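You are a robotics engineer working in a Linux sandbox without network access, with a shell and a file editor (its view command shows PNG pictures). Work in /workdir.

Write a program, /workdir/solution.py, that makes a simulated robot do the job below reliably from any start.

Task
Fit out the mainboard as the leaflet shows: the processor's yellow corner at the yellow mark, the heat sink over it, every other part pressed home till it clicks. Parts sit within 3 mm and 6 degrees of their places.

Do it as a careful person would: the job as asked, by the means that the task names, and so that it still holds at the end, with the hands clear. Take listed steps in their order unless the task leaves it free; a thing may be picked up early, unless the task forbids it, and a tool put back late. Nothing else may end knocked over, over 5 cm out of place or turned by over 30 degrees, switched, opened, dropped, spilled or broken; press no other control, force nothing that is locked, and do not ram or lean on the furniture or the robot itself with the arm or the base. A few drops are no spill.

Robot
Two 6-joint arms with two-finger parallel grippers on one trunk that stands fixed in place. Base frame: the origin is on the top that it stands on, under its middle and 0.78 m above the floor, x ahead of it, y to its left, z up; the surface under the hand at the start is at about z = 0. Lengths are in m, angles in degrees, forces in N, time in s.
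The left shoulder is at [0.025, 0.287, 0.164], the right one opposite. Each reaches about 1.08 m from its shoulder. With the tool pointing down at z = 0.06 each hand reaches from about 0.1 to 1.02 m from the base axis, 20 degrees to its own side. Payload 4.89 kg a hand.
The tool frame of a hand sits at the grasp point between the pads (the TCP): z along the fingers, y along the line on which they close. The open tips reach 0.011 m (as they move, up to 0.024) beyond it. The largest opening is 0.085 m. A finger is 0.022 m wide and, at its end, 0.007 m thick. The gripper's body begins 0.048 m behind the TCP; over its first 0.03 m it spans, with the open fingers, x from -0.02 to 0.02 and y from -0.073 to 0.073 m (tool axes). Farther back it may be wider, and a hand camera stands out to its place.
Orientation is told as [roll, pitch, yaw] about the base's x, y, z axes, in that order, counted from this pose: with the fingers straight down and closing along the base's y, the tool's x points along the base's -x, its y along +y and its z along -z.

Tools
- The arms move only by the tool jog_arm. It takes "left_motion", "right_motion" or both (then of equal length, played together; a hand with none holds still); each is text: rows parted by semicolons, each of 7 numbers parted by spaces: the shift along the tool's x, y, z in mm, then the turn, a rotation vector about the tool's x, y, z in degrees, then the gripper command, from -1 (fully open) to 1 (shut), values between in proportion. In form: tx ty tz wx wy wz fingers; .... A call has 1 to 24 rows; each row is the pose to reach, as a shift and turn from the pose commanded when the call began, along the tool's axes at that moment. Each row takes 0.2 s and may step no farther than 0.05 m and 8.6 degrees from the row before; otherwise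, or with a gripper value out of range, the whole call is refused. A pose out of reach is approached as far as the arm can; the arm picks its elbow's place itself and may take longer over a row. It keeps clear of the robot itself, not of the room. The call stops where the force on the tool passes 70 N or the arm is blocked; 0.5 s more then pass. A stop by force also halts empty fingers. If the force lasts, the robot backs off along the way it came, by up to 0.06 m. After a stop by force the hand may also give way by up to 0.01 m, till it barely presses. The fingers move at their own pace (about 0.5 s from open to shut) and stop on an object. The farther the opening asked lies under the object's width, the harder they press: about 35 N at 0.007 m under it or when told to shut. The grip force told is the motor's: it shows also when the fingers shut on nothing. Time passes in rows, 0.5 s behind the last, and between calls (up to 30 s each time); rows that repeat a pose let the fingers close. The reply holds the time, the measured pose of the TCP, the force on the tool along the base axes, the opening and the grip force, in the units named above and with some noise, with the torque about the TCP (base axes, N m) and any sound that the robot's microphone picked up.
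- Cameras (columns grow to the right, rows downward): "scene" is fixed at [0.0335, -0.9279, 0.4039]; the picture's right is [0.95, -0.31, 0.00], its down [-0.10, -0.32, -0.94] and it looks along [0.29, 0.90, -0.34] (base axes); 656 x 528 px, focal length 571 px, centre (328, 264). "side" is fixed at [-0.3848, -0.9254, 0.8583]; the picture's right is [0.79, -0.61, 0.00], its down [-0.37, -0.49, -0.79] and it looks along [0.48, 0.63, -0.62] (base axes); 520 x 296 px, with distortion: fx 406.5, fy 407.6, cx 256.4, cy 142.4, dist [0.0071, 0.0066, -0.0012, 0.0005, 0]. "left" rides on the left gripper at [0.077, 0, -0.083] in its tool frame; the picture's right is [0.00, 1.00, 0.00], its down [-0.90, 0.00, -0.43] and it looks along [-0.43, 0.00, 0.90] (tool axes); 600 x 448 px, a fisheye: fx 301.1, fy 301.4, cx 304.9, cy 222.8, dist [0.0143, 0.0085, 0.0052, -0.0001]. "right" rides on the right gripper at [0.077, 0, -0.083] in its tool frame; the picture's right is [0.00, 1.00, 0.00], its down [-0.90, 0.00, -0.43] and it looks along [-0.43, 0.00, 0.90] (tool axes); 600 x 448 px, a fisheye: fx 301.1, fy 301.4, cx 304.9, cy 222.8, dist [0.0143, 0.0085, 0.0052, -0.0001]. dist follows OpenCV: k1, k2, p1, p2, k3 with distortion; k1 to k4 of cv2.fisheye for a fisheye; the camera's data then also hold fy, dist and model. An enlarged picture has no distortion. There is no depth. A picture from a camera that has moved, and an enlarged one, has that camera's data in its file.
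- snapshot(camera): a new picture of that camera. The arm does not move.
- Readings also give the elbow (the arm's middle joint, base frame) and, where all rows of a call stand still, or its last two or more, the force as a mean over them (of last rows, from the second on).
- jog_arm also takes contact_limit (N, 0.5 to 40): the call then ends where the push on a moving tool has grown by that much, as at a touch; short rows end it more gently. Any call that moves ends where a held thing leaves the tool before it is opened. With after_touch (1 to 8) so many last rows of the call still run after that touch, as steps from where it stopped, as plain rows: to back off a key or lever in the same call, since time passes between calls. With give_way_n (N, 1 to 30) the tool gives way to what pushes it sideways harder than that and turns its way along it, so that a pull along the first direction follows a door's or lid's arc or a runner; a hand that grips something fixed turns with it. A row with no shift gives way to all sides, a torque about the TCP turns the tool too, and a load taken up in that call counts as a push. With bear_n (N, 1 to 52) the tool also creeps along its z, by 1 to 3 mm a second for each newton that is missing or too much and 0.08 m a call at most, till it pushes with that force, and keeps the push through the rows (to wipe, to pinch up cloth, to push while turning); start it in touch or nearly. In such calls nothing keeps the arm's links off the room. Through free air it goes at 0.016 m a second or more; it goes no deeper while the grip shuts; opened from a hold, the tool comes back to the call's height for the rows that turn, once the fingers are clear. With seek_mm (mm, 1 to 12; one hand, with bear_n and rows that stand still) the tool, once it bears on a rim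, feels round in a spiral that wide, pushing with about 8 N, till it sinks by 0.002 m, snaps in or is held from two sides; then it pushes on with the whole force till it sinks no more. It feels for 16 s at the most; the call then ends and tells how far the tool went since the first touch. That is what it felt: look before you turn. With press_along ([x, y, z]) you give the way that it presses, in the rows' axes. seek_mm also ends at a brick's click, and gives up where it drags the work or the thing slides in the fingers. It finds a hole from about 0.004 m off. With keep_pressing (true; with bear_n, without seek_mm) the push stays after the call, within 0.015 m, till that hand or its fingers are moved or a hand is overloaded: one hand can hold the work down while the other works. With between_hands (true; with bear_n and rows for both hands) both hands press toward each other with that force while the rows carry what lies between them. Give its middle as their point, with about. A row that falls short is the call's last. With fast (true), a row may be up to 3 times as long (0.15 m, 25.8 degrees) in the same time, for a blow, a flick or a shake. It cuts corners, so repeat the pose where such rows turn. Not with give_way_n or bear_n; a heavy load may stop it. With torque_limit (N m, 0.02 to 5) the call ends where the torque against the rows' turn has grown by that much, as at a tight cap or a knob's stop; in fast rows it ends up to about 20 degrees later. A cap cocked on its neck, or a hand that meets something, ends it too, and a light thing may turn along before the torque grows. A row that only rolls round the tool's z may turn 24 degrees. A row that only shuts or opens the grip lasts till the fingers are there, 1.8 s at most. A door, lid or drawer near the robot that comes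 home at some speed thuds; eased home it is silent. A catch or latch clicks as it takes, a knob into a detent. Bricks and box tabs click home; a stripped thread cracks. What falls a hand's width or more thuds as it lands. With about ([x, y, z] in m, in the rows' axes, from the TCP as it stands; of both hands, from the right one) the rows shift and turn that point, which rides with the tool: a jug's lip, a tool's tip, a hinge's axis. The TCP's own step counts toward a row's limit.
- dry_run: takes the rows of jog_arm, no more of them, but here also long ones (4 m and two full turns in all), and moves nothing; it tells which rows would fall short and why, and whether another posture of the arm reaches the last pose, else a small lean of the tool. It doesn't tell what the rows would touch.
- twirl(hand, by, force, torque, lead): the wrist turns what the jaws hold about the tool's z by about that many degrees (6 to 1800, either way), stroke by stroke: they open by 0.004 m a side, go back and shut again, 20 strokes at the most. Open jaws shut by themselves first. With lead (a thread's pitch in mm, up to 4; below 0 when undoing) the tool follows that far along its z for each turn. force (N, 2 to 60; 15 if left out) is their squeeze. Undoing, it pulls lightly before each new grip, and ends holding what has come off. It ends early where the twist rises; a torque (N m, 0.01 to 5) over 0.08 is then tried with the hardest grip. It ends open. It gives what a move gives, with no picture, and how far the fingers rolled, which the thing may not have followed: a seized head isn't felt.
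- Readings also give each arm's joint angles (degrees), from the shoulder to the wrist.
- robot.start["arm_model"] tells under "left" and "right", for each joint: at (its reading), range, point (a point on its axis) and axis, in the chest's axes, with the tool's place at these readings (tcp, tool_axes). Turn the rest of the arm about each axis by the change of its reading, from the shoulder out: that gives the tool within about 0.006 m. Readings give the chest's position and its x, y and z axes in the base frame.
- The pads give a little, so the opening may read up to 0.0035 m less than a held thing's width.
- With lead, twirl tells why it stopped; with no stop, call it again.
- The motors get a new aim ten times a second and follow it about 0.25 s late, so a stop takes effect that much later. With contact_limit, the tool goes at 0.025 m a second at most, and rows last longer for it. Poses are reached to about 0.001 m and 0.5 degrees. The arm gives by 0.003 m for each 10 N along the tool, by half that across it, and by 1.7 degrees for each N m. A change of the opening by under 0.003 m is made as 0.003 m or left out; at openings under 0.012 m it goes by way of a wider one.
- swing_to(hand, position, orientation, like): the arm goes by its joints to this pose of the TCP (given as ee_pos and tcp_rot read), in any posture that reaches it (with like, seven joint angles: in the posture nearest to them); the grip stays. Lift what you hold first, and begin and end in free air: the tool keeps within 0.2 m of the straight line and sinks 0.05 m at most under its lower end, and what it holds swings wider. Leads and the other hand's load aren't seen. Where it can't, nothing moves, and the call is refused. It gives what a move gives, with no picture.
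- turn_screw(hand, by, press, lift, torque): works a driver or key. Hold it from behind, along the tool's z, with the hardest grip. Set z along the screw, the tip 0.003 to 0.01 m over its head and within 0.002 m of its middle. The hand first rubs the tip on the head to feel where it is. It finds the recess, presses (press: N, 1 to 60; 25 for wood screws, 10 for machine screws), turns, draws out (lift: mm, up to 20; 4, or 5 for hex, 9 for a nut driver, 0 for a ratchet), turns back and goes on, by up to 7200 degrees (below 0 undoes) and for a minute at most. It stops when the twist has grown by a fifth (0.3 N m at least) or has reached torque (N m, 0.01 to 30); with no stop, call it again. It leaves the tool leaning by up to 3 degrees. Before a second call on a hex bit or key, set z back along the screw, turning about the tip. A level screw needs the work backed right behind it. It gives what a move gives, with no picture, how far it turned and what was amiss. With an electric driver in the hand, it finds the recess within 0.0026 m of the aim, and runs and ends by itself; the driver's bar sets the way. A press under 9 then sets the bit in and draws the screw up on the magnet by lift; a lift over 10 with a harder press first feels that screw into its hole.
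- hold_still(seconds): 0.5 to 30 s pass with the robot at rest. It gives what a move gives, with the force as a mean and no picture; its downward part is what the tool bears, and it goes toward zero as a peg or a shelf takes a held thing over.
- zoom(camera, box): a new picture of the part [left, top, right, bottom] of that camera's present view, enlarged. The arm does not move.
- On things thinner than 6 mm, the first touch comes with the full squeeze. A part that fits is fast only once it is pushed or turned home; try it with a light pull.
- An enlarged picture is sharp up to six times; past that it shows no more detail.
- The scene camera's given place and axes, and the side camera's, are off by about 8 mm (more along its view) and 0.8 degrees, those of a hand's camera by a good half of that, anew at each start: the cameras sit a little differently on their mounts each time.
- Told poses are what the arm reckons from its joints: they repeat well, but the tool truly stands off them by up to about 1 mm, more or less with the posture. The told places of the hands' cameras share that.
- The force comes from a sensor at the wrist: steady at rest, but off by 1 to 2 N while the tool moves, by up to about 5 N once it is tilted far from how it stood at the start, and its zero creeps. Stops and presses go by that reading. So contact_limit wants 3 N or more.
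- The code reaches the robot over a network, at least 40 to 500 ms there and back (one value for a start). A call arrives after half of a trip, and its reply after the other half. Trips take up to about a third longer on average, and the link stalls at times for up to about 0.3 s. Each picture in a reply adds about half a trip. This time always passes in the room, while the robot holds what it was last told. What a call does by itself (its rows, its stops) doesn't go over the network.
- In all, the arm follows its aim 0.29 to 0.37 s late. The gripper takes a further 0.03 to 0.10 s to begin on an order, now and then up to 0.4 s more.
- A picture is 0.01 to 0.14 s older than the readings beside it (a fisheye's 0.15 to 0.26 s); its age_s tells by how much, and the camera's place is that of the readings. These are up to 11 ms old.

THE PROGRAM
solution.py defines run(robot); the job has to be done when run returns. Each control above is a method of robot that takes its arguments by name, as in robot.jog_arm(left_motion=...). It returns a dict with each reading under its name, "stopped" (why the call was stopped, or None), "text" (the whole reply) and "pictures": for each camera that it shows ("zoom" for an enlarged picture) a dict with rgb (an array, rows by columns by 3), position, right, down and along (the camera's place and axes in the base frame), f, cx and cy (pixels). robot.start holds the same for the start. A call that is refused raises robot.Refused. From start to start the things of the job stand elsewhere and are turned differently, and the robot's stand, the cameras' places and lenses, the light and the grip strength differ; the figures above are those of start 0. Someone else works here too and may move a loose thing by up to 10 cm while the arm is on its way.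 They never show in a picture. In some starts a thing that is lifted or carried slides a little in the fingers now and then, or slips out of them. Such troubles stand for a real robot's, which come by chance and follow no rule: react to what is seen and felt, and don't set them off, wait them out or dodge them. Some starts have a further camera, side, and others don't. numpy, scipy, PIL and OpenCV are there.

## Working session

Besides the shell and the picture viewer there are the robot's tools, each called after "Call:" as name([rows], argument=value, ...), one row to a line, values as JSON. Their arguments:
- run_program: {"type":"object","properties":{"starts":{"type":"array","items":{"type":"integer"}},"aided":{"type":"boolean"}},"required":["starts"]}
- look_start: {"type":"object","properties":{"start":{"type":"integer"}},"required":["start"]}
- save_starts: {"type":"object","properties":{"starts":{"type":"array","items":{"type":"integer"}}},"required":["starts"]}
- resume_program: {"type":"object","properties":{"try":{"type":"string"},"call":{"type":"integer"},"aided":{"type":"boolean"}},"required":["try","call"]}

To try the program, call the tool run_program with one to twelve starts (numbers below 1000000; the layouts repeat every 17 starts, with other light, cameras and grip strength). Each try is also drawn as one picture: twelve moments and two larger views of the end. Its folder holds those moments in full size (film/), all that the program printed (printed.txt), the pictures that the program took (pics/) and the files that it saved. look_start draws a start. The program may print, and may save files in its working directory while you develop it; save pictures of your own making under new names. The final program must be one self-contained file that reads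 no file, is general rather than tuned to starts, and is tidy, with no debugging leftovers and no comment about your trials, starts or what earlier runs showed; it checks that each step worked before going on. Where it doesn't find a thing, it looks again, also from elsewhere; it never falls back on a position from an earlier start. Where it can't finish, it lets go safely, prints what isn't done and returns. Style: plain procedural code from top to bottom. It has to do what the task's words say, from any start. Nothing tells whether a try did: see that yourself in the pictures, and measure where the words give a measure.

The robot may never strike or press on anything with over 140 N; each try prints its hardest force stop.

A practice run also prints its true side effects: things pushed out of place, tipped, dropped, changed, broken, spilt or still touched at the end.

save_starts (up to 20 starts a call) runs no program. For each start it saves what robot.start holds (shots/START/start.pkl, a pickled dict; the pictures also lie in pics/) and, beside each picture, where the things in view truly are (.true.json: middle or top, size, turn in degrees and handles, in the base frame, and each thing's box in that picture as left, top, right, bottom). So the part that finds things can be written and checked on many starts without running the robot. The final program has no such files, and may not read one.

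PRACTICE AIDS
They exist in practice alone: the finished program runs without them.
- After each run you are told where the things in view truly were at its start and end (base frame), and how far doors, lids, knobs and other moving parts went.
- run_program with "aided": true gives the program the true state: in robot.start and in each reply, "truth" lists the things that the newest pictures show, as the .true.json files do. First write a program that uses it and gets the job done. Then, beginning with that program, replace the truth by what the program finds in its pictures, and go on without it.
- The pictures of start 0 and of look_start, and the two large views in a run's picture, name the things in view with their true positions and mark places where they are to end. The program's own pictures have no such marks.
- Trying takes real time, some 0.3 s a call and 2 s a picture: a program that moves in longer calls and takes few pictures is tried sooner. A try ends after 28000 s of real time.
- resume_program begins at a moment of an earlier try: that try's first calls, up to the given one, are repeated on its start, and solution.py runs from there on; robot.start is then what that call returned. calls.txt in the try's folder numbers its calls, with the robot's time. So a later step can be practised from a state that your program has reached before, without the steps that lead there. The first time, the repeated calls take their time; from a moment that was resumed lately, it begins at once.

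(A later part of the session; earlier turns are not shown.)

```bash
cd /workdir && cat src/g_plan.py
```

```text
# ---------------------------------------------------------------- how each part is taken and where it goes

SPINS = [turn(EZ, degrees) for degrees in range(0, 360, 15)]
ALL_ROUND, HALF_ROUND = range(-180, 180, 15), range(0, -181, -15)  # tilts; half will do for a part with two like sides


def pinches(centre, closing, width, face, tilts, depths, offsets=(0,), up=EZ, drawback=0.0):
    """Ways to take a part by two opposite faces, each with a cost that falls as more of the face is under the pads.

    face gives their half sizes, across and up. The tool is tilted about the line on which it closes;
    its tips go past the centre by a depth, and it stands beside it by an offset.
    """
    axes = frame(np.array(centre, float), np.cross(closing, up), up)
    grid = np.linspace(-0.95, 0.95, 20)
    points = np.array([[u * face[0], 0, v * face[1]] for u in grid for v in grid])
    found = []
    for tilt in tilts:
        way = turn(EY, tilt) @ DOWN
        across, ahead = points @ way[:3, 0], points @ way[:3, 2]
        for depth in depths:
            for offset in offsets:
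                inset = np.minimum(11 - np.abs(across - offset), depth - ahead)
                area = 4 * face[0] * face[1] * np.clip(inset / 1.5, 0, 1).mean()
                cost = drawback + 15 / np.sqrt(area + 1e-3) + 0.04 * abs(offset)
                pose = axes @ way @ shift(offset, 0, depth - tip_ahead(width))
                found += [dict(pose=pose @ side, width=width, cost=cost, way=(int(np.argmax(closing)), tilt, n))
                          for n, side in enumerate(HALVES) if area > min(14, 2 * face[0] * face[1])]
    return found


def card_pinches(name):
    """By its top edge, by its bracket, by its plate on either side of its cooler, and across its height."""
    front, top, tab = (KINDS[name][measure] for measure in ("front", "top", "tab"))
    return (pinches((0, 0, top - 1.5), EX, 3, (30, 1.5), (0,), (1.3,))
            + pinches((-6.2, front + 1, top + 6), EY, 2, (8.8, 6), range(-180, 180, 10), range(0, 8), range(-9, 10),
                      drawback=3)
            + [grasp for y in KINDS[name]["bare"] for grasp in
               pinches((0, y, top - 6), EX, 1.6, (11, 6), (0, -20, 20, -40, 40), (0, 5), (0, -4, 4), drawback=5)]
            + [grasp for y, foot, drawback in ((0, 0, 3), (-tab / 2 - 14, 9, 4), (tab / 2 + 14, 9, 4)) for grasp in
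               pinches((0, y, (foot + top) / 2), EZ, top - foot, (10, 0.8), (0, 180), (1.5, 2.5, 5, 8), up=EX,
                       drawback=drawback)])


STEPS = (0, -3, 3, -5, 5, -7, 7, -9, 9)
# turns: how the part may be turned and still be the same. entry: how far over its seat it begins to meet it.
# clicks: whether it has to be pressed home. stands: where it can be stood up, if not on the bench.
# A grasp with sink is made that much lower, with the finger tips down on the ground, or they would ride up on the part.
# short: how far over its seat it is let go, to be pressed home afterwards. lean: how far the tool may lean at its seat.
HANDLING = {
    "processor": dict(turns=[np.eye(4)], entry=3, clicks=False,
                      stands=("tray", [shift(z=14.8) @ quarter for quarter in QUARTERS]),
                      grasps=pinches((0, 0, 2.2), EX, 37.5, (15, 2.2), (0,), (1.9, 1.2))
                      + pinches((0, 0, 2.2), EX, 37.5, (15, 2.2), ALL_ROUND, (-4, -2, 0, 1.2, 3), STEPS, drawback=1)),
    "regulator heat sink": dict(turns=HALVES, entry=4, clicks=True,
                                grasps=pinches((0, 0, 13), EX, 14, (20, 11), (0, -15), (3, 0, -3))
                                + pinches((0, 0, 12), EX, 14, (20, 11), HALF_ROUND[2:], (-10, -5, 0), drawback=0.5)
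                                + pinches((0, 0, 12), EY, 42, (7, 12), HALF_ROUND, (-3, 0, 3, 5), STEPS, drawback=0.3)),
    "chipset heat sink": dict(turns=HALVES, entry=4, clicks=True,
                              grasps=[grasp for closing in (EY, EX) for grasp in
                                      pinches((0, 0, 9), closing, 34, (17, 9), HALF_ROUND, (-2, 1, 4), (0, -5, 5))]),
    "beeper": dict(turns=SPINS, entry=5.5, clicks=True,
                   stands=("tray", [shift(*TRAY_WELLS[4][:2], 14.6)]),
                   grasps=pinches((0, 0, 6), EY, 14, (2.5, 6), HALF_ROUND, (2, 3, 4, 5), STEPS)
                   + pinches((0, 0, 3.25), EZ, 17.5, (4, 4), (0, -15, 15), (4,), up=EX, drawback=2)),
    "coin cell": dict(turns=SPINS, entry=4.5, clicks=True, short=2.5, lean=50, stands=("tray", [shift(0, -58, 14.8)]),
                      grasps=pinches((0, 0, 1.6), EY, 20, (3, 1.6), (-30, -45), (2, 3), (-7, -8))
                      + pinches((0, 0, 1.6), EY, 20, (3, 1.6), HALF_ROUND, (2, 3, 4), STEPS, drawback=1)
                      + [dict(grasp, sink=1.4) for grasp in
                         pinches((0, 0, 1.6), EY, 20, (8, 1.6), (0, -180), (1.0, 0.6), STEPS, drawback=3)
                         + pinches((0, 0, 1.6), EY, 20, (3, 1.6), HALF_ROUND[1:-1], (1,), STEPS, drawback=3)]),
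    "memory stick": dict(turns=[np.eye(4)], entry=7, clicks=True,
                         stands=("rack", [shift(*row[:2], 8.2) @ half for row in RACK_WELLS for half in HALVES]),
                         grasps=pinches((0, 0, 24), EY, 5.2, (55, 11.6), (0, -15, 15), (2, -2), (0, -20, 20, -40, 40))
                         + pinches((0, 0, 24), EY, 5.2, (55, 11.6), (0,), (-5.5, -8.6), (0, -30, 30), drawback=1)
                         + [grasp for x in (-52, 0, 52) for depth, drawback in ((1.9, 1.6), (2.5, 1), (5, 1))
                            for grasp in pinches((x, 0, 17.8), EZ, 35.6, (14, 2.6), (0, 180), (depth,), up=EY,
                                                 drawback=drawback)]),
    "round heat sink": dict(turns=HALVES, entry=12.5, clicks=False,
                            grasps=[grasp for closing in (EX, EY) for grasp in
                                    pinches((0, 0, 28.5), closing, 55.8, (14, 1.5), (0,), (6,))]),
    "push pin": dict(turns=SPINS, entry=8.5, clicks=True,
                     stands=("tray", [shift(*row[:2], 17.2) for row in TRAY_WELLS[:4]]),
                     grasps=pinches((0, 0, 17), EY, 14, (2.5, 7), HALF_ROUND, (2, 3, 4, 5, 6.5), STEPS)
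                     + pinches((0, 0, 7.75), EZ, 32.5, (4, 4), (0, -15, 15), (4,), up=EX, drawback=2)),
    "fan": dict(turns=QUARTERS, entry=5, clicks=True,
                grasps=pinches((0, 0, 7.5), EY, 50, (20, 7.5), HALF_ROUND, (-1, 2, 4), (0, -5, 5))),
    "blue card": dict(turns=[np.eye(4)], entry=7.7, clicks=True, short=5.5, lean=72,
                      grasps=card_pinches("blue card"),
                      stands=("holder", [shift(*HOLDER_WELLS[0][:2], 8.2) @ half for half in HALVES])),
    "yellow card": dict(turns=[np.eye(4)], entry=7.7, clicks=True, short=5.5, lean=72,
                        grasps=card_pinches("yellow card"),
                        stands=("holder", [shift(*HOLDER_WELLS[1][:2], 8.2) @ half for half in HALVES])),
}

# The leaflet's steps in their order: the part, what it goes on, and its place there.
JOB = ([("processor", "board", shift(0, 0, 17))]
       + [("regulator heat sink", "board", shift(65, y, 14)) for y in (26, -26)]
       + [("chipset heat sink", "board", shift(-115, -80, 14)), ("coin cell", "board", shift(-129, -26, 17)),
          ("beeper", "board", shift(-91, -46, 19))]
       + [("memory stick", "board", shift(-5, y, 14.3)) for y in MEMORY_ROWS]
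       + [("round heat sink", "board", shift(0, 0, 21.4))]
       + [("push pin", "round heat sink", shift(x, y, 3)) for x, y in ((40, 40), (-40, -40), (40, -40), (-40, 40))]
       + [("fan", "round heat sink", shift(0, 0, 30)),
          ("yellow card", "board", shift(-135, 72, 14.5)), ("blue card", "board", shift(-95, 47, 14.3))])


# ---------------------------------------------------------------- planning a move


def lean_costs(poses, grasp, limit, low_camera):
    """For each pose of a part, what it costs that the tool leans, and that its camera is on the low side."""
    lean = np.degrees(np.arccos(np.clip(-poses[:, 2, :3] @ grasp["pose"][:3, 2], -1, 1)))
    dip = np.maximum(0, -poses[:, 2, :3] @ grasp["pose"][:3, 0])
    return np.where(lean <= limit, 1.5 * (lean / limit) ** 2 + low_camera * dip, np.inf)


def fits(name, grasp):
    """Whether the fingers keep clear of the rest of the part in this grasp."""
    if "fits" not in grasp:
        fingers = carried(grasp["pose"], finger_solids(grasp["width"] + 2, grasp["width"] + 6))
        grasp["fits"] = gap(fingers, KINDS[NAMES[name]]["solids"], 1) > 0.9
    return grasp["fits"]


def cheapest_reach(hand, grasp, poses, costs, around, wrist, known, finger_room=0.5):
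    """Of these poses of a part, the one at which the hand holds it with most ease: its cost, number and wrist angle."""
    best = (np.inf, None, None)
    fingers = finger_solids(grasp["width"], grasp["width"] + 4)
    for n in np.argsort(costs):
        if costs[n] >= best[0]:
            break
        tool, key = poses[n] @ grasp["pose"], (hand, n, grasp["way"], *grasp["pose"][:3, 3] // 8)
        if key not in known:
            passed = (tool, tool @ shift(z=-45), shift(z=25) @ tool)
            known[key] = min(arm_room(hand, pose, around) for pose in passed), joints_for(hand, tool)
        room, q = known[key]
        if room >= 0:
            cost = costs[n] + 0.05 * max(0, 15 - room) + abs(q[5] - wrist) / 500
            room = gap(carried(tool, fingers), around, 4) if cost < best[0] else -99
            if room > finger_room and cost + 0.12 * (4 - room) ** 2 < best[0]:
                best = cost + 0.12 * (4 - room) ** 2, n, q[5]
    return best


def plan_move(name, targets, lean_limit, shunned=(), drawbacks=0.0):
    """The best hand and grasp to bring a part to one of these poses, or None.

    shunned lists what has failed: hands, hands with ways to grasp, and None for each time that no plan was found;
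    then the fingers may brush other things. Gives the hand, the grasp, how the part's frame is turned for it,
    and the target's number.
    """
    if len(targets) == 0:
        return None
    handling = HANDLING[things[name]["kind"]]
    starts = things[name]["pose"] @ np.array(handling["turns"])
    targets = shift(z=handling.get("short", 0.7)) @ np.array(targets)
    around = {hand: all_round(hand, [name]) for hand in HANDS}
    ways, leans = {grasp["way"]: grasp for grasp in handling["grasps"]}, {}
    for way, grasp in ways.items():
        at_start, at_end = lean_costs(starts, grasp, 62, 0.2), lean_costs(targets, grasp, lean_limit, 1.5) + drawbacks
        leans[way] = at_start.min() + at_end.min(), at_start, at_end
    awkward = {hand: 0.8 * (hand != now["hand"]) + 1.5 * is_across(hand, starts[0]) + 0.5 * shunned.count(hand)
               for hand in HANDS}
    options = [(grasp["cost"] + awkward[hand] + 2.0 * failures, hand, grasp)
               for grasp in handling["grasps"] for hand in HANDS
               if (failures := shunned.count((hand, grasp["way"]))) < 2]
    best, known_starts, known_ends = (np.inf, None), {}, {}
    for cost, hand, grasp in sorted(options, key=lambda option: option[0] + leans[option[2]["way"]][0]):
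        least, at_start, at_end = leans[grasp["way"]]
        if cost + least >= best[0]:
            break
        if not fits(name, grasp):
            continue
        first, start, wrist = cheapest_reach(hand, grasp, starts, at_start, around[hand], joints_of(hand)[5],
                                             known_starts, 0.5 - min(2, shunned.count(None)))
        if cost + first + at_end.min() < best[0]:
            second, end, _ = cheapest_reach(hand, grasp, targets, at_end, around[hand], wrist, known_ends)
            if cost + first + second < best[0]:
                best = cost + first + second, (hand, grasp, handling["turns"][start], end)
    return best[1]


def free_spots(name, count=5):
    """Places on the bench with room round them, near the part and the board."""
    radius = KINDS[things[name]["kind"]]["radius"]
    around = standing_about([name])[1:]
    spots = [np.array([x, y, 0.0]) for x in range(160, 661, 25) for y in range(-480, 481, 25)]
    part, board = middle_of(name), middle_of("board")
    spots.sort(key=lambda spot: np.linalg.norm(spot - part) + 1.2 * np.linalg.norm(spot - board))
    chosen = []
    for spot in spots:
        if len(chosen) < count and all(np.linalg.norm(spot - other) > 70 for other in chosen):
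            if gap(rod(spot, spot + 60 * EZ, radius)[None], around) > 24:
                chosen.append(spot)
    return chosen


def resting_poses(name, attitudes):
    """The part's poses when it is laid on the bench at a free spot, turned in one of these ways."""
    form = KINDS[things[name]["kind"]]
    poses = []
    for spot in free_spots(name):
        for attitude in attitudes:
            centred = attitude @ shift(*-form["middle"])
            lowest = apply(centred, form["shape"]["corners"])[:, 2].min()
            poses += [shift(*spot[:2], -lowest) @ turn(EZ, yaw) @ centred for yaw in range(0, 360, 45)]
    return poses


def placed_on(fixture, places):
    """The poses of these places on a fixture, or on the bench."""
    return (things[fixture]["pose"] if fixture else np.eye(4)) @ np.array(places).reshape(-1, 4, 4)


def free_stands(name):
    """Where the part can be stood upright: on what, and its poses there."""
    handling, own = HANDLING[things[name]["kind"]], KINDS[things[name]["kind"]]["solids"]
    if "stands" not in handling:
        return None, resting_poses(name, [np.eye(4)])
    fixture, places = handling["stands"]
    if fixture not in things:
        return None, []
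    around = standing_about([name, fixture])
    return fixture, [place @ spin for place in places for spin in handling["turns"]
                     if gap(carried(things[fixture]["pose"] @ place, own), around) > 2]


def lying_places(name):
    return None, resting_poses(name, steady_attitudes(name))


def tipping_move(name, shunned):
    """For a part that is upside down: a move that lets it go on its side or aslant, so that it falls over; or None.

    A thin part may first have to be laid on its stand, where it can be taken aslant.
    """
    if level_attitude(things[name]["pose"]) is not UPSIDE_DOWN:
        return None
    for tilt, height in product((70, 78) if is_thin(name) else (90, 60), (0, 5, 11)):
        places = [shift(z=height) @ pose for pose in resting_poses(name, turn(EY, tilt) @ np.array(QUARTERS))]
        plan = plan_move(name, places, 72, shunned)
        if plan:
            return plan, None, places
    stand, places = free_stands(name)
    places = [place @ shift(z=KINDS[NAMES[name]]["size"][2]) @ UPSIDE_DOWN for place in places if is_thin(name)]
    plan = plan_move(name, placed_on(stand, places), 72, shunned)
    return plan and (plan, stand, places)


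def offers_at(meeting, giver, grasp, grasps, around):
    """The grasps by which the other hand can take a part that is held out in this pose, the best first."""
    tool = meeting @ grasp["pose"]
    if tool[2, 2] > -0.2 or arm_room(giver, tool, around) < 15:
        return []
    arm = arm_solids(giver, joints_for(giver, tool), finger_solids(grasp["width"], grasp["width"]))
    around = np.vstack([around, grown(arm, OWN_ROOM)])
    return [offer for offer in sorted(grasps, key=lambda offer: offer["cost"])
            if offer["way"][:2] == (1, 0) and abs((offer["pose"] - grasp["pose"])[0, 3]) > 65
            and all(arm_room(OTHER[giver], meeting @ offer["pose"] @ shift(z=-back), around) > 15 for back in (0, 45))]


def plan_hand_over(name):
    """A hand and a grasp by which to hold a part out, the part's pose then, and the other hand's grasps; or None."""
    grasps, pose = HANDLING[things[name]["kind"]]["grasps"], things[name]["pose"][None]
    around = standing_about([name])
    meetings = [shift(x, 0, z) @ quarter @ turn(EX, roll) for x, z in ((330, 130), (280, 190))
                for quarter in HALVES + QUARTERS[1::2] for roll in (45, -45)]
    takings = [(cheapest_reach(hand, grasp, pose, lean_costs(pose, grasp, 62, 0), around, 0, {}, -0.8)[0]
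                + grasp["cost"], hand, grasp)
               for hand in HANDS for grasp in grasps if grasp["width"] > 20 and abs(grasp["pose"][0, 3]) > 20]
    for cost, giver, grasp in sorted(takings, key=lambda taking: taking[0] + 2 * is_across(taking[1], pose[0])):
        for meeting in meetings if cost < np.inf else []:
            offers = offers_at(meeting, giver, grasp, grasps, around)
            if offers:
                return giver, grasp, meeting, offers
    return None


def holds_on(name, hand, pose, around):
    """For each way to grasp a part in this pose, the best grasp of this hand with its cost; the cheapest first."""
    known, found = {}, {}
    for grasp in sorted(HANDLING[NAMES[name]]["grasps"], key=lambda grasp: grasp["cost"]):
        lean = lean_costs(pose[None], grasp, 62, 0)
        if grasp["way"] not in found and lean < np.inf and fits(name, grasp):
            cost = grasp["cost"] + cheapest_reach(hand, grasp, pose[None], lean, around, 0, known)[0]
            found.update({grasp["way"]: (cost, grasp)} if cost < np.inf else {})
    return sorted(found.values(), key=lambda hold: hold[0])


def plan_parting(name, other):
    """For a card with another stuck to it: a hand, a grasp, where to hold it out and a grasp of the other; or None."""
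    pose, stuck = things[name]["pose"], inverse(things[name]["pose"]) @ things[other]["pose"]
    around = standing_about([name, other])
    for hand in sorted(HANDS, key=lambda hand: is_across(hand, pose)):
        for _, grasp in holds_on(name, hand, pose, standing_about([name])):
            for half in HALVES:
                meeting = shift(330, 0, 150) @ half @ turn(EY, -90 * np.sign(pose[2, 0])) @ shift(*-stuck[:3, 3] / 2)
                tool = meeting @ grasp["pose"]
                if (MIRROR[hand] @ tool)[1, 3] < -50 and arm_room(hand, tool, around) > 15:
                    arm = grown(arm_solids(hand, joints_for(hand, tool), finger_solids(WIDEST, WIDEST)), 3 * OWN_ROOM)
                    in_the_way = np.vstack([around, arm, carried(meeting, KINDS[NAMES[name]]["solids"])])
                    for _, offer in holds_on(other, OTHER[hand], meeting @ stuck, in_the_way):
                        return hand, grasp, meeting, offer
    return None
```

```bash
cd /workdir && cat src/j_job.py
```

```text
# ---------------------------------------------------------------- keeping track of things

first_views = []  # the bench as it was at the start


def nearer_hand(point):
    return now["hand"] if abs(point[1]) < 130 or held[now["hand"]] else "left" if point[1] > 0 else "right"


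def find_all(views, names):
    """Looks for these things all over the bench; for those still missing once more, when the rest is known."""
    missing = list(names)
    for _ in range(2):
        missing = [name for name in missing if not find(name, views, *bench_area())]
    return missing


def look_over_bench():
    """Gets to know the cameras and the bench. What isn't found is looked for once more, from other points."""
    views = {hand: survey(hand) for hand in HANDS}
    for hand in HANDS:
        set_gains(hand, views[hand])
    both = views["right"] + views["left"]
    centre = board_middle(both)
    for hand in [] if centre is None else HANDS[::-1]:
        if not calibrate(hand, centre, views[hand]):
            calibrate(hand, centre + [-15, 10, 0], views[hand])
    for view in both:
        view["pose"] = view["tool"] @ mount[view["hand"]]
        DEBUG("save", "sur", view)
    first_views.extend(dict(view) for view in both)
    missing = find_all(both, NAMES)
    if missing:
        find_all(survey("right", 70) + survey("left", 70), missing)


def settle(name):
    """Spins a round part's frame till its x points up, and lays a part flat where it can't be otherwise.

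    That is so for one that is alone on the bench, unless it is a card, and for a thin one that is down on a level face.
    """
    if HANDLING.get(NAMES[name], {}).get("turns") is SPINS:
        things[name]["pose"] = things[name]["pose"] @ turn(EZ, heading(things[name]["pose"][2, :3]))
    pose, corners = things[name]["pose"], KINDS[NAMES[name]]["shape"]["corners"]
    flat = levelled(NAMES[name], pose)
    height = apply(flat, corners)[:, 2].min()
    floors = [floor for floor in (0, 8, 12) if is_thin(name) and -2 < height - floor < 0.8]
    if apply(pose, corners)[:, 2].min() < 3 and gap(solids_of(name), on_bench([name]), 3) > 2:
        floors = [0]
    if floors and NAMES[name] in HANDLING and "card" not in name and flat[2, :3] @ pose[2, :3] > 0.95:
        things[name]["pose"] = shift(z=floors[0] - height) @ flat


def look_closely(name):
    """Looks at a thing from two sides, again if it isn't where it was taken to be. Tells whether it is there."""
    for _ in range(3):
        centre, radius = middle_of(name), KINDS[NAMES[name]]["radius"]
        hand = nearer_hand(centre)
        views = look_round(hand, outline_of(name), name) or look_round(OTHER[hand], outline_of(name), name)
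        reach = 1.5 * radius + 25
        found = bool(views) and find(name, views, centre - reach, centre + reach, LOOKS[NAMES[name]]["least"])
        DEBUG("close", name, views)
        settle(name)
        if not found or np.linalg.norm(middle_of(name) - centre) < 0.4 * radius + 10:
            return found
    return False


def search_views(name, attempt):
    """New pictures in which to look for a thing, and the corners of where to look; wider at each attempt."""
    DEBUG("note", "searching", name, attempt)
    if attempt >= 2:
        return changes_since(first_views) if attempt == 2 else survey("right", 70) + survey("left", 70), *bench_area()
    centre = middle_of(name) * [1, 1, 0]
    patch = level_grid(centre - 90, centre + 91, 10, 45).reshape(-1, 3)
    if attempt == 0:
        return changes_since(best_views(first_views, patch, 4)), centre - 200, centre + 200
    return look_round(nearer_hand(centre), patch, name, 3, 230), centre - 200, centre + 200


def search(name):
    """Looks for a thing round about where it was, then all over the bench. Tells whether it was found."""
    before = things.get(name)
    for attempt in range(0 if before else 2, 4):
        views, low, high = search_views(name, attempt)
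        for _ in range(3):
            if not find(name, views, low, high, 0.35):
                break
            DEBUG("close", name, views)
            guess = things[name]["pose"]
            if look_closely(name):
                return True
            for view in views:
                tints_of(view)[silhouette(view, guess, KINDS[NAMES[name]]["shape"]["corners"]) > 0] = TINTS.index("mat")
            del things[name]
            things.update({name: before} if before else {})
    return False


def parts_on(fixture):
    return [name for name in loose_near(solids_of(fixture), 2, dropped) if middle_of(name)[2] > 12]


def follow(fixture):
    """Makes sure of where a fixture is, and tells whether it is there. What stands on it moves with it."""
    before, parts = things[fixture]["pose"], parts_on(fixture)
    found = look_closely(fixture) or search(fixture)
    for name in parts:
        things[name]["pose"] = things[fixture]["pose"] @ inverse(before) @ things[name]["pose"]
    return found


def locate(name):
    """Makes sure of where a part is. If it has left its place on a stand, the stand may have been moved with it."""
    if name not in things or things[name].get("doubtful"):
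        return search(name)
    before, stands = things[name], [stand for stand in FIXTURES[1:] if stand in things and name in parts_on(stand)]
    found = look_closely(name)
    if stands and not (found and np.abs(things[name]["pose"] - before["pose"]).max() < 6):
        things[name] = before
        follow(stands[0])
        found = look_closely(name)
    return found or search(name)


def seat_offset(name, step):
    """How the part stands off its seat, in the seat's frame, where it is turned as near to it as it may be."""
    kind_name, fixture, place = step
    off = inverse(things[fixture]["pose"] @ place) @ things[name]["pose"]
    if HANDLING[kind_name]["turns"] is SPINS:
        return to_step(frame(off[:3, 3], EX, off[:3, 2]))
    return min((to_step(off @ other) for other in HANDLING[kind_name]["turns"]),
               key=lambda step: np.linalg.norm(step[3:]))


def in_seat(name, step):
    off = seat_offset(name, step)
    return np.hypot(*off[:2]) < 3 and off[2] < HANDLING[step[0]]["entry"] + 1 and np.linalg.norm(off[3:]) < 12


def lies_flush(name, step):
    off = seat_offset(name, step)
    return np.hypot(*off[:2]) < 2 and off[2] < 1.5 and np.linalg.norm(off[3:]) < 4


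def see_seated(name, step):
    """Looks at a part that has been set on its seat. Tells whether it is in it."""
    views = look_round(now["hand"], outline_of(name), name)
    seat = things[name]["pose"] @ inverse(from_step(seat_offset(name, step)))
    pose, score = fit_thing(name, views, (1, 1, 1.5, 2, 2, 2), shift(*middle_of(name)), [seat, shift(z=2.5) @ seat], 1)
    DEBUG("seated", name, views, pose, score)
    things[name]["pose"] = pose
    DEBUG("note", "offset", seat_offset(name, step))
    return score > (0.3 if name in clicked else 0.45) and in_seat(name, step)


# ---------------------------------------------------------------- deciding what to do next


def loose_near(solids, within, but):
    """The names of the loose parts that come this near to some solids, the nearest first."""
    gaps = {name: gap(solids, solids_of(name), within) for name in things
            if NAMES[name] in HANDLING and name not in fitted and name not in but and not in_hand(name)}
    return sorted((name for name in gaps if gaps[name] < within), key=gaps.get)


def first_move(name, fixture, seats, stops, shunned):
    """The first move on a way to the part's seat with these stops: a plan, a fixture and places on it; or None."""
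    if not stops:
        plan = plan_move(name, things[fixture]["pose"] @ seats, HANDLING[NAMES[name]].get("lean", 22), shunned)
        return plan and (plan, fixture, seats)
    before = things[name]["pose"]
    stand, places = stops[0](name)
    poses = placed_on(stand, places)
    drawbacks = 3.0 * (stops[0] is lying_places) * (np.linalg.norm((poses - before)[:, :3, 3], axis=1) < 50)
    for _ in range(24 if stops[0] is lying_places else 4):
        plan = plan_move(name, poses, 72, shunned, drawbacks)
        if plan is None:
            break
        things[name]["pose"] = poses[plan[3]]
        onward = first_move(name, fixture, seats, stops[1:], ())
        things[name]["pose"] = before
        if onward:
            return plan, stand, places
        apart = np.abs(poses @ np.array(HANDLING[NAMES[name]]["turns"])[:, None] - poses[plan[3]])
        drawbacks += 2.0 * (apart[..., :3, :3].max(axis=(2, 3)).min(axis=0) < 0.1)
        drawbacks += 1.0 * (apart[0, :, :3, 3].max(axis=1) < 30)
    return None


def next_move(name, fixture, seats, shunned, bench_first):
    """The first move on the shortest way to the part's seat: straight there, or by a stand, the bench or both."""
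    ways = [(), (free_stands,), (lying_places, free_stands)]
    ways.insert(1 if bench_first else 3, (lying_places,))
    moves = (first_move(name, fixture, seats, stops, shunned) for stops in ways)
    return next(filter(None, moves), None) or tipping_move(name, shunned)


def clear_away(name, spared=()):
    """Moves a part out of the way: to its stand if that can be done, else to a free spot. Tells whether it did."""
    if not locate(name):
        return False
    if uncover(name, spared):
        return True
    stand, places = free_stands(name)
    plan = None
    if stand and not is_upright(name) and "card" not in name:
        plan = plan_move(name, placed_on(stand, places), 72)
    if plan is None:
        stand, places = lying_places(name)
        plan = plan_move(name, places, 72)
    DEBUG("plan", name, plan, stand, places)
    return plan is not None and carry(name, plan, stand, places) is None and locate(name)


def uncover(name, spared=()):
    """Frees a part of another that lies on it or is wedged into it. Tells whether anything was moved."""
    for other in loose_near(solids_of(name), 1.0, [name, *spared]):
        if "card" in name and "card" in other and locate(other) and gap(solids_of(name), solids_of(other)) < 1:
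            lower, upper = sorted((name, other), key=lambda card: middle_of(card)[2])
            if pull_apart(upper, lower) or pull_apart(lower, upper):
                return True
        if middle_of(other)[2] > middle_of(name)[2] + 2 and clear_away(other, [*spared, name]):
            return True
    return False


def make_room(name, fixture, seats, least_gain):
    """Moves a loose part that may keep this one from being moved, or else nudges this one. Tells whether it did."""
    own = KINDS[NAMES[name]]["solids"]
    stand, places = HANDLING[NAMES[name]].get("stands", (None, []))
    at_stands = [carried(things[stand]["pose"] @ place, own) for place in places
                 if stand in things and not is_upright(name)]
    needed = np.vstack([solids_of(name), carried(things[fixture]["pose"] @ seats[0], own)] + at_stands)
    return (any(clear_away(other) for other in loose_near(needed, 30, [name]))
            or (name in dropped or not is_upright(name)) and nudge(name, least_gain))


def finish_seating(name, step):
    """Sees to it that a part that has been set on its seat is right home. Tells whether it is."""
    for pushes in range(3):
        if not see_seated(name, step):
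            dropped.add(name)
            if not (locate(name) and in_seat(name, step)):
                clicked.discard(name)
                return False
        dropped.discard(name)
        if not HANDLING[step[0]]["clicks"]:
            return lies_flush(name, step)
        if name in clicked or pushes == 2:
            return name in clicked
        if push_in(name, things[step[1]]["pose"] @ step[2]):
            clicked.add(name)


def is_over_board(name):
    return gap(rod(middle_of(name), middle_of(name) * [1, 1, 0], 0)[None], solids_of("board"), 1) < 1


def do_step(step):
    """Brings a part of this step's kind to its seat, by as many moves as it takes. Tells whether it is home."""
    kind_name, fixture, place = step
    seats = place @ np.array(HANDLING[kind_name]["turns"])
    spare = [name for name in NAMES if NAMES[name] == kind_name and name not in fitted]
    shunned, put_off = {name: [] for name in spare}, set()
    for attempt in range(30):
        name = min(spare, key=lambda name: (name not in things, name in put_off, len(shunned[name]) // 2,
                                            name not in dropped,
                                            name in things and -things[name]["pose"][2, 2].round()))
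        if not locate(name):
            spare.remove(name)
            if not spare:
                return False
            continue
        if uncover(name):
            continue
        move = next_move(name, fixture, seats, shunned[name], "card" in name and attempt % 5 < 2)
        if move is None and lies_flush(name, step):
            fitted[name] = step
            return True
        if move is None and kind_name == "memory stick" and hand_over(name):
            continue
        if move is None and name not in put_off and len(spare) > 1 and not is_over_board(name):
            DEBUG("note", "no move; put off", name)
            put_off.add(name)
            continue
        if move is None:
            DEBUG("note", "no move", name)
            shunned[name].append(None)
            stuck = shunned[name].count(None)
            if not make_room(name, fixture, seats, 4 if stuck < 3 else 0.5) and stuck > 4:
                return False
            continue
        DEBUG("plan", name, *move)
        upside_down = level_attitude(things[name]["pose"]) is UPSIDE_DOWN
        trouble = carry(name, *move, home=move[1] == fixture and HANDLING[kind_name]["clicks"])
        dropped.update([name] * upside_down)
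        DEBUG("trouble", "TROUBLE", name, trouble)
        set_on_seat = not trouble and move[1] == fixture
        if set_on_seat and finish_seating(name, step) or trouble == "sits fast" and in_seat(name, step):
            fitted[name] = step
            return True
        hand, way = move[0][0], move[0][1]["way"]
        if trouble in ("fell short", "no way there"):
            shunned[name] += [hand, (hand, way), (hand, way)]
        else:
            shunned[name] = shunned[name] + [(hand, way)] if trouble or move[1] == fixture else []
    return False


def processor_lies_right():
    """The processor doesn't click, and nothing holds it till the heat sink is on; so it is looked at once more then."""
    return see_seated("processor", fitted["processor"]) and lies_flush("processor", fitted["processor"])


def do_job(undone):
    """Works through these steps, and strikes out those that are done."""
    while undone and "board" in things:
        if undone[0][0] == "round heat sink" and not processor_lies_right() and not do_step(fitted.pop("processor")):
            undone.insert(0, JOB[0])
            return
        if not do_step(undone[0]):
            return
        DEBUG("note", "DONE", undone[0][0])
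        undone.pop(0)


def run(robot):
    now.update(robot=robot, reply=robot.start, hand=None)
    undone = list(JOB)
    try:
        look_over_bench()
        DEBUG("note", "missing", [name for name in NAMES if name not in things])
        do_job(undone)
    except robot.Refused as refusal:
        print("The robot refused a call:", refusal)
    for hand in HANDS:
        if still_holds(hand):
            set_down(hand)
        opening_asked[hand] = WIDEST
        park(hand, ASIDE)
    print("Not done: " + ", ".join(step[0] for step in undone) if undone else "All parts are fitted.")
```

```bash
cd /workdir && cat src/i_handle.py
```

```text
# ---------------------------------------------------------------- handling one part

clicked = set()  # the names of the parts that have been heard to click home
overlooked = {}  # by name: where a part wasn't made out just before its grip; found there again, it is there
# How a part may slide in the fingers, and how a card may sag from a pinch of its bracket.
SLIDES = ([(down, 0, swing) for down in (0, 3, 6, 9, 12, 15) for swing in (0, 7, -7, 15, -15)]
          + [(down, aside, swing) for down in (0, 3, 6) for aside in (2.5, -2.5) for swing in (0, 7, -7)]
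          + [(down, 0, swing) for down in (0, 3) for swing in (23, -23, 31, -31)])
SAGS = [(sag, twist) for sag in np.arange(0, 10, 1.5) for twist in (0, 2, -2)]
TIPS = dict(pose=DOWN @ shift(z=-tip_ahead(0)), width=0, way=None)  # the shut finger tips on a spot, as a grasp


def widest_opening(tool, width, around, spares=(14, 10, 7, 4.5)):
    """How far the fingers can open round a part without coming nearer to other things than need be."""
    rooms = [gap(carried(tool, finger_solids(width, min(WIDEST, width + spare))), around, 2.5) for spare in spares]
    return min(WIDEST, width + next(spare for spare, room in zip(spares, rooms) if room > rooms[-1] - 0.1))


def back_off(hand, distance=45.0):
    return slide(hand, aim_of(hand) @ shift(z=-distance), 15)


def rise(hand, height, **options):
    return slide(hand, shift(z=height) @ aim_of(hand), 8, **options)


def height_over(hand, pose):
    return (tool_of(hand) - pose)[2, 3]


def close_up(hand, name):
    return zoom(hand, ball(middle_of(name), 1.15 * KINDS[things[name]["kind"]]["radius"] + 4))


def force_on(hand):
    return np.array(call("hold_still", seconds=0.5)[hand + "_wrist_force"])


def stand_comes_along(hand, name):
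    """Whether the stand from which a part has just been lifted hangs on it."""
    stands = [stand for stand in FIXTURES[1:] if stand in things and gap(solids_of(name), solids_of(stand), 2) < 2]
    if not stands or "stands" not in HANDLING[NAMES[name]]:
        return False
    load = (now["unladen"] - force_on(hand))[2]
    DEBUG("note", "load", load)
    return load > 3 or load > 1.4 and not see_fixture(hand, stands[0], things[name]["pose"][:3, 3])


def grip(name, hand, grasp):
    """Shuts the fingers on a part. Gives what went wrong, or None."""
    tool = things[name]["pose"] @ grasp["pose"]
    opening_asked[hand] = widest_opening(tool, grasp["width"], standing_about([name]))
    trouble = travel(hand, tool @ shift(z=-45), [tool])
    if trouble:
        return trouble
    view, now["unladen"] = close_up(hand, name), force_on(hand)
    pose, score = fit_thing(name, [view], (0.7, 0.7, 0.4, 0.5, 0.5, 1), shift(*middle_of(name)),
                            round_about(things[name]["pose"]), 1 if in_hand(name) else 0.65)
    DEBUG("pre", name, view, pose, score)
    seen = score > 0.22 and filled(NAMES[name], pose, [outline_view(view, name)]) > 0.55 - 0.5 * max(0.0, score - 0.4)
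    if not (seen or in_hand(name) or np.linalg.norm(overlooked.get(name, np.inf) - middle_of(name)) < 3):
        overlooked[name] = middle_of(name)
        return "not where it was"
    things[name]["pose"] = pose
    tool, sink = pose @ grasp["pose"], grasp.get("sink", 0)
    if slide(hand, shift(z=-sink) @ tool, 15, contact_limit=7):
        if to_step(inverse(tool) @ tool_of(hand))[2] < -2.5:
            DEBUG("blocked", hand)
            back_off(hand)
            return "something in the way"
        rise(hand, 0.7 - sink / 2)
    DEBUG("down", hand)
    set_fingers(hand, grasp["width"] - 12 if grasp["width"] > 30 else 0)
    DEBUG("shut", hand)
    if not -3 < opening_of(hand) - grasp["width"] < 2 or opening_of(hand) < 0.6:
        if opening_of(hand) < 0.6:
            back_off(hand, 5)
        set_fingers(hand, widest_opening(tool, max(grasp["width"], opening_of(hand)), standing_about([name])))
        back_off(hand)
        dropped.update([] if is_upright(name) else [name])
        return "missed"
    off = to_step(inverse(tool_of(hand)) @ tool)
    held[hand] = name, from_step(off * [1, 0, 1, 0, 1, 0]) @ inverse(grasp["pose"])
    things[name]["pose"] = tool_of(hand) @ held[hand][1]
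    view = with_covers(close_up(hand, name), name)
    DEBUG("save", "ref", view)
    grip_width[hand] = opening_of(hand)
    grip_edges[hand] = edges_on(KINDS[NAMES[name]]["shape"], things[name]["pose"], view)
    handled.add(name)
    return None


def take(name, hand, grasp):
    """Picks a part up, or takes it over from the other hand. Gives what went wrong, or None."""
    trouble, tool = grip(name, hand, grasp), aim_of(hand)
    if trouble:
        return trouble
    if held[OTHER[hand]]:
        let_go(OTHER[hand])
        park(OTHER[hand], ASIDE)
    trouble = rise(hand, 25, contact_limit=8)
    DEBUG("lifted", hand)
    if still_holds(hand) and trouble and height_over(hand, tool) < 6:
        jog(hand, [tool])
        let_go(hand)
        return "sits fast"
    if still_holds(hand) and stand_comes_along(hand, name):
        slide(hand, tool, 5, contact_limit=7)
        let_go(hand)
        return "its stand comes along"
    return trouble if still_holds(hand) else "slipped out"


def still_holds(hand):
    """Tells whether the part is in the fingers. If it has slipped out, it is taken to lie below them."""
    if held[hand] and opening_of(hand) < max(0.5 * grip_width[hand], grip_width[hand] - 7):
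        name = held[hand][0]
        things[name]["pose"], held[hand] = tool_of(hand) @ held[hand][1], None
        things[name]["pose"][2, 3] -= middle_of(name)[2] - 12
        things[name]["doubtful"] = True
        dropped.add(name)
        DEBUG("lost", hand)
    return held[hand] is not None


def see_in_hand(hand, from_aside=False):
    """Brings what is known of the held part's place in the fingers up to date, for it may have slid.

    The edges that it showed when it was gripped tell how far, or else its shape as the other hand sees it from aside.
    Tells whether it was made out.
    """
    name, tool, from_aside = held[hand][0], tool_of(hand), from_aside and not held[OTHER[hand]]
    shape, pads = KINDS[NAMES[name]]["shape"], tool @ shift(z=15)
    before = things[name]["pose"] = tool @ held[hand][1]
    views = look_round(OTHER[hand], outline_of(name), name) if from_aside else []
    views = [with_covers(view, name) for view in [close_up(hand, name), *views]]
    if from_aside:
        park(OTHER[hand], ASIDE)
        now["hand"] = hand
    starts = [shift(z=-down) @ pads @ shift(aside) @ turn(EY, swing) @ inverse(pads) @ before
              for down, aside, swing in SLIDES]
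    slid, _ = best_fit(shape if views[1:] else grip_edges[hand], starts, views, (1, 0.2, 1.2, 0.7, 3, 0.7), pads, 0.8)
    if views[1:]:
        hinge = frame(pads[:3, 3], before[:3, 0], before[:3, 2])
        starts = [hinge @ turn(EX, sag) @ turn(EZ, twist) @ inverse(hinge) @ pose
                  for pose in (slid, before) for sag, twist in SAGS]
        slid, _ = best_fit(shape, starts, views, (1, 0.5, 1.2, 2, 3, 2), pads, 0.95, (3, 2, 1.2, 0.7, 0.5))
    pose, score = fit_edges(shape, slid, views, (0.5, 0.15, 0.7, 0.5, 2, 0.5), axes=pads)
    DEBUG("note", "slid", to_step(inverse(pads) @ slid @ inverse(before) @ pads).round(1), _, len(grip_edges[hand]["points"]))
    DEBUG("hand", name, views, pose, score)
    things[name]["pose"] = pose
    held[hand] = name, inverse(tool) @ pose
    return score > 0.3


def see_fixture(hand, fixture, spot):
    """Brings the fixture's pose up to date, as the hand sees it from where it is. Tells whether it is there."""
    view = zoom(hand, ball(spot, 75))
    pose, score = fit_thing(fixture, [view], (0.7, 0.7, 0.4, 0.1, 0.1, 0.2), shift(*spot), reaches=(1.5, 1.0, 0.7, 0.5))
    DEBUG("seat", fixture, view, pose, score)
    if score > 0.25:
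        things[fixture]["pose"] = pose
    return score > 0.25


def press(hand, force, **options):
    """Pushes straight down. The arm would spring outward under the load, so the tool is drawn in meanwhile."""
    inward = unit((apply(MIRROR[hand], SHOULDER) - aim_of(hand)[:3, 3]) * [1, 1, 0]) * (0 if options else 0.05 * force)
    jog(hand, [shift(*share * inward) @ aim_of(hand) for share in (0.2, 0.6, 1, 1, 1)], bear_n=force,
        press_along=[float(n) for n in -tool_of(hand)[2, :3]], **options)
    DEBUG("press", hand)


def press_home(hand, travel_left):
    """Presses ever harder, till it clicks or the tool has sunk farther than the part can. Tells whether it clicked."""
    clicks, start = now["clicks"], aim_of(hand)
    for force in (33, 42, 50):
        press(hand, force)
        if now["clicks"] > clicks or -height_over(hand, start) > travel_left + 1.5:
            break
        jog(hand, [shift(*(start - aim_of(hand))[:2, 3]) @ aim_of(hand)])
    return now["clicks"] > clicks


def let_go(hand):
    name, tool = held[hand][0], tool_of(hand)
    things[name]["pose"] = tool @ held[hand][1]
    held[hand] = None
    dropped.discard(name)
    set_fingers(hand, widest_opening(tool, opening_of(hand), standing_about([name]), (10, 7, 4.5)))
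    DEBUG("open", hand)
    back_off(hand)


def hover(hand, fixture, place, from_aside, followed=False):
    """Brings the held part over its place on a fixture or the bench, and looks. Gives what went wrong, or None."""
    name = held[hand][0]
    above = shift(z=HANDLING[NAMES[name]]["entry"] + 16)
    trouble = travel(hand, above @ placed_on(fixture, place)[0] @ inverse(held[hand][1]))
    if not still_holds(hand) or trouble:
        return trouble or "slipped out"
    is_there = not fixture or see_fixture(hand, fixture, placed_on(fixture, place)[0, :3, 3])
    if not (is_there or fixture == "board" or followed):
        if not (follow(fixture) and still_holds(hand)):
            return "its place is gone"
        return hover(hand, fixture, place, from_aside, True)
    see_in_hand(hand, from_aside)
    tool = placed_on(fixture, place)[0] @ inverse(held[hand][1])
    lowest, around = shift(z=HANDLING[NAMES[name]].get("short", 0.7)) @ tool, standing_about()
    fingers = carried(lowest, finger_solids(grip_width[hand], grip_width[hand]))
    if gap(fingers, around) < -1.5 or arm_room(hand, lowest, around) < -4:
        return "has slid in the fingers"
    return travel(hand, above @ tool) if np.abs(to_step(inverse(above @ tool) @ tool_of(hand))).max() > 5 else None


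def put(hand, fixture, place, home=False, wary=False):
    """Sets the held part down at its place on a fixture or on the bench; with home, presses it till it clicks.

    With wary, and always for a card, the other hand first looks at how it is held. Gives what went wrong, or None.
    """
    trouble = hover(hand, fixture, place, bool(fixture) and (wary or "card" in held[hand][0]))
    if not still_holds(hand) or trouble:
        return trouble or "slipped out"
    name, seat, clicks = held[hand][0], placed_on(fixture, place)[0], now["clicks"]
    handling, tool = HANDLING[NAMES[name]], seat @ inverse(held[hand][1])
    short, entered = handling.get("short", 1.0), max(handling["entry"] - 1, handling.get("short", 1.0))
    trouble = slide(hand, shift(z=handling["entry"] + 4) @ tool, 6, contact_limit=7)
    if trouble or "blocked" in (slide(hand, shift(z=-4 if fixture else -8) @ tool, 3, contact_limit=5) or ""):
        rise(hand, 10)
        return "something in the way"
    if not still_holds(hand):
        return "slipped out"
    DEBUG("touch", hand, seat)
    if fixture and height_over(hand, tool) > short:
        press(hand, 9)
        DEBUG("light", hand, seat)
        if height_over(hand, tool) > entered:
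            press(hand, 10, seek_mm=3)
            DEBUG("sought", hand, seat)
    if fixture and now["clicks"] <= clicks and not -2.6 < height_over(hand, tool) < entered:
        rise(hand, 20)
        return "doesn't go in"
    if home and now["clicks"] <= clicks and "short" not in handling and not press_home(hand, height_over(hand, tool)):
        DEBUG("pressed", hand, seat)
        may_turn = handling["turns"] is SPINS and still_holds(hand)
        if may_turn and not (see_in_hand(hand) and in_seat(name, (NAMES[name], fixture, place))):
            rise(hand, 20)
            return "has turned in the fingers"
    if not still_holds(hand):
        return "slipped out"
    let_go(hand)
    if home and now["clicks"] > clicks:
        clicked.add(name)
    return None


def set_down(hand):
    """Puts the held part on a stand or on the bench, wherever that can be done as it is held."""
    name = held[hand][0]
    for fixture, places in [free_stands(name)] * (not riders) + [lying_places(name)]:
        poses, drawbacks = placed_on(fixture, places), np.zeros(len(places))
        for attempt in range(3):
            if not still_holds(hand):
                return
            grasp = dict(pose=inverse(held[hand][1]), width=grip_width[hand], way=None)
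            number = cheapest_reach(hand, grasp, shift(z=0.7) @ poses, lean_costs(poses, grasp, 72, 1.5) + drawbacks,
                                    all_round(hand), joints_of(hand)[5], {})[1]
            if number is not None:
                DEBUG("note", "setting down", fixture, poses[number][:3, 3])
                put(hand, fixture, places[number], wary=attempt > 0)
                drawbacks[number] = np.inf
    if still_holds(hand):
        slide(hand, shift(z=-tool_of(hand)[2, 3]) @ aim_of(hand), contact_limit=5)
        let_go(hand)


def carry(name, plan, fixture, places, home=False):
    """Moves a part as planned; if that fails, it is set down elsewhere. Gives what went wrong, or None."""
    hand, grasp, spin, number = plan
    things[name]["pose"] = things[name]["pose"] @ spin
    trouble = take(name, hand, grasp)
    for wary in (False, True):
        if still_holds(hand) and trouble != "has turned in the fingers":
            trouble = put(hand, fixture, places[number], home, wary)
            DEBUG("trouble", "put failed", trouble)
    if still_holds(hand):
        set_down(hand)
    return trouble


def hand_over(name):
    """Stands up a part that lies flat: one hand holds it out by its edges, the other takes it to its stand.

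    Tells whether a way to do that was found.
    """
    plan = plan_hand_over(name)
    if plan is None:
        return False
    giver, grasp, meeting, offers = plan
    DEBUG("note", "HAND OVER", giver, grasp["way"], to_step(meeting), len(offers))
    if take(name, giver, grasp) is None and travel(giver, meeting @ grasp["pose"]) is None and still_holds(giver):
        see_in_hand(giver)
        now["hand"] = OTHER[giver]
        for offer in offers[:4]:
            if held[giver]:
                take(name, OTHER[giver], offer)
                DEBUG("note", "offer", offer["way"], held[giver] is None)
    for hand in HANDS:
        if still_holds(hand):
            set_down(hand)
    return True


def wriggle_free(hand, name, other):
    """Pulls this hand's card away from the other hand's, twisting it to and fro. Tells whether it came free."""
    start, way = tool_of(hand), unit((middle_of(name) - middle_of(other)) * [1, 1, 0])
    joint = inverse(start) @ shift(*(middle_of(name) + middle_of(other)) / 2)
    for _ in range(20):
        rows = [aim_of(hand) @ joint @ turn(EZ, 10 * np.sin(n * np.pi / 4)) @ inverse(joint) for n in range(17)]
        jog(hand, rows, bear_n=44, press_along=[float(n) for n in way @ tool_of(hand)[:3, :3]])
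        DEBUG("wriggled", hand)
        DEBUG("other", OTHER[hand])
        if not (still_holds(hand) and still_holds(OTHER[hand])):
            return False
        if way @ (tool_of(hand) - start)[:3, 3] > 65:
            return True
    return False


def pull_apart(name, other):
    """Parts two cards that touch: one hand holds out the first; if the other comes along, the other hand pulls it off.

    Tells whether a way to do that was found.
    """
    plan = plan_parting(name, other)
    if plan is None:
        return False
    hand, grasp, meeting, offer = plan
    lay, trouble = things[other]["pose"], take(name, hand, grasp)
    riders[other] = inverse(things[name]["pose"] @ grasp["pose"]) @ lay
    if not trouble and travel(hand, meeting @ grasp["pose"]) is None and still_holds(hand):
        things[name]["pose"], things[other]["pose"] = tool_of(hand) @ held[hand][1], tool_of(hand) @ riders[other]
        if grip(other, OTHER[hand], offer) is None and wriggle_free(OTHER[hand], other, name):
            riders.clear()
        elif held[hand] and held[OTHER[hand]]:
            let_go(OTHER[hand])
    for side in (OTHER[hand], hand):
        if still_holds(side):
            set_down(side)
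    if riders.pop(other, None) is not None:
        things[other]["pose"] = lay
    return True


def hover_tips(name, spots, costs, pinched=False):
    """Brings the finger tips of a hand over one of these poses at a part, shut or ready to pinch its edge.

    Gives the hand and the number of the spot, or None and None.
    """
    for hand in (now["hand"], OTHER[now["hand"]]):
        around = all_round(hand, [name])
        number = cheapest_reach(hand, TIPS, shift(z=1) @ spots, costs, around, joints_of(hand)[5], {})[1]
        if number is not None:
            tool = spots[number] @ TIPS["pose"]
            opening_asked[hand] = widest_opening(tool, 3, standing_about([name]), (22, 14, 8)) if pinched else 0
            if travel(hand, shift(z=20) @ tool) is None:
                return hand, number
    return None, None


def push_in(name, seat):
    """Presses a part that is in its seat home with the finger tips; a card is pinched upright by its edge for that.

    Tells whether it clicked.
    """
    form, pinched = KINDS[things[name]["kind"]], "card" in name
    top = form["top"] - 2.8 if pinched else form["middle"][2] + form["size"][2] / 2 - 0.1
    spots = shift(z=(things[name]["pose"] - seat)[2, 3] + top) @ seat @ np.array(QUARTERS[1::2] if pinched else SPINS)
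    hand, number = hover_tips(name, spots, np.zeros(len(spots)), pinched)
    if hand is None:
        return False
    tool, clicks, opening = spots[number] @ TIPS["pose"], now["clicks"], opening_asked[hand]
    slide(hand, tool if pinched else shift(z=-3) @ tool, 5, contact_limit=5)
    DEBUG("tips", hand)
    set_fingers(hand, 0)
    DEBUG("shut", hand)
    if now["clicks"] <= clicks and opening_of(hand) < 4.5:
        press_home(hand, HANDLING[things[name]["kind"]]["entry"])
    set_fingers(hand, opening / 2)
    back_off(hand)
    return now["clicks"] > clicks


def nudge(name, least_gain):
    """Pushes a part that the fingers can't get round toward free room, with their tips, if it gains that much room.

    Tells whether it went easily.
    """
    middle, pose, radius = middle_of(name), things[name]["pose"], KINDS[NAMES[name]]["radius"]
    around = standing_about([name])
    corners = apply(pose, KINDS[NAMES[name]]["shape"]["corners"]) - middle
    low, top = corners[:, 2].min(), corners[:, 2].max()
    walls = around[around[:, 2] + extents(around)[:, 2] > middle[2] + low + 1]
    probes = [rod(point, point + 0.1 * EZ, 0)[None] for point in outline_of(name)]
    pushes = []
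    for spin in turn(EZ, heading(pose[:3, 0])) @ np.array(SPINS if radius < 40 else QUARTERS):
        steps = [shift(*length * spin[:3, 0]) for length in range(0, 51, 5)]
        tight = np.array([gap(carried(step, solids_of(name)), walls, 1) for step in steps])
        rooms = np.array([np.mean([gap(carried(step, probe), walls, 22) for probe in probes]) for step in steps])
        for height in (low + 1.6, 0, top - 1.6):
            spot = shift(*middle) @ spin @ shift(-radius - 15, 0, height)
            for _ in range(5):
                fingers = carried(spot @ TIPS["pose"], finger_solids(0, 0))
                spot = spot @ shift(gap(fingers, solids_of(name), 99) - 2)
            blocked = (tight < tight[0] - 1) | [gap(carried(step, fingers), around, 1) < 0.3 for step in steps]
            gains = np.where(np.cumsum(blocked) > 0, -99, rooms - rooms[0] - 0.05 * np.arange(len(steps)))
            if gains.max() > least_gain:
                pushes.append((0.1 * abs(height) - gains.max(), spot, steps[np.argmax(gains)]))
    if not pushes:
        return False
    costs, spots, steps = (np.array(column) for column in zip(*pushes))
    hand, number = hover_tips(name, spots, costs)
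    if hand is None:
        return False
    tool = spots[number] @ TIPS["pose"]
    DEBUG("note", "nudge", to_step(spots[number]), steps[number][:3, 3], costs[number])
    stuck = slide(hand, tool, 6, contact_limit=4)
    if not stuck:
        at_rest = force_on(hand)
        stuck = any(slide(hand, pose, 5, contact_limit=5) or np.linalg.norm(force_on(hand) - at_rest) > 2.2
                    for pose in line(tool, steps[number] @ tool, 8))
        things[name]["pose"] = shift(*(tool_of(hand) - tool)[:2, 3]) @ things[name]["pose"]
        DEBUG("nudged", hand)
        slide(hand, shift(*-2 * unit(steps[number][:3, 3])) @ aim_of(hand))
    back_off(hand)
    return not stuck
```

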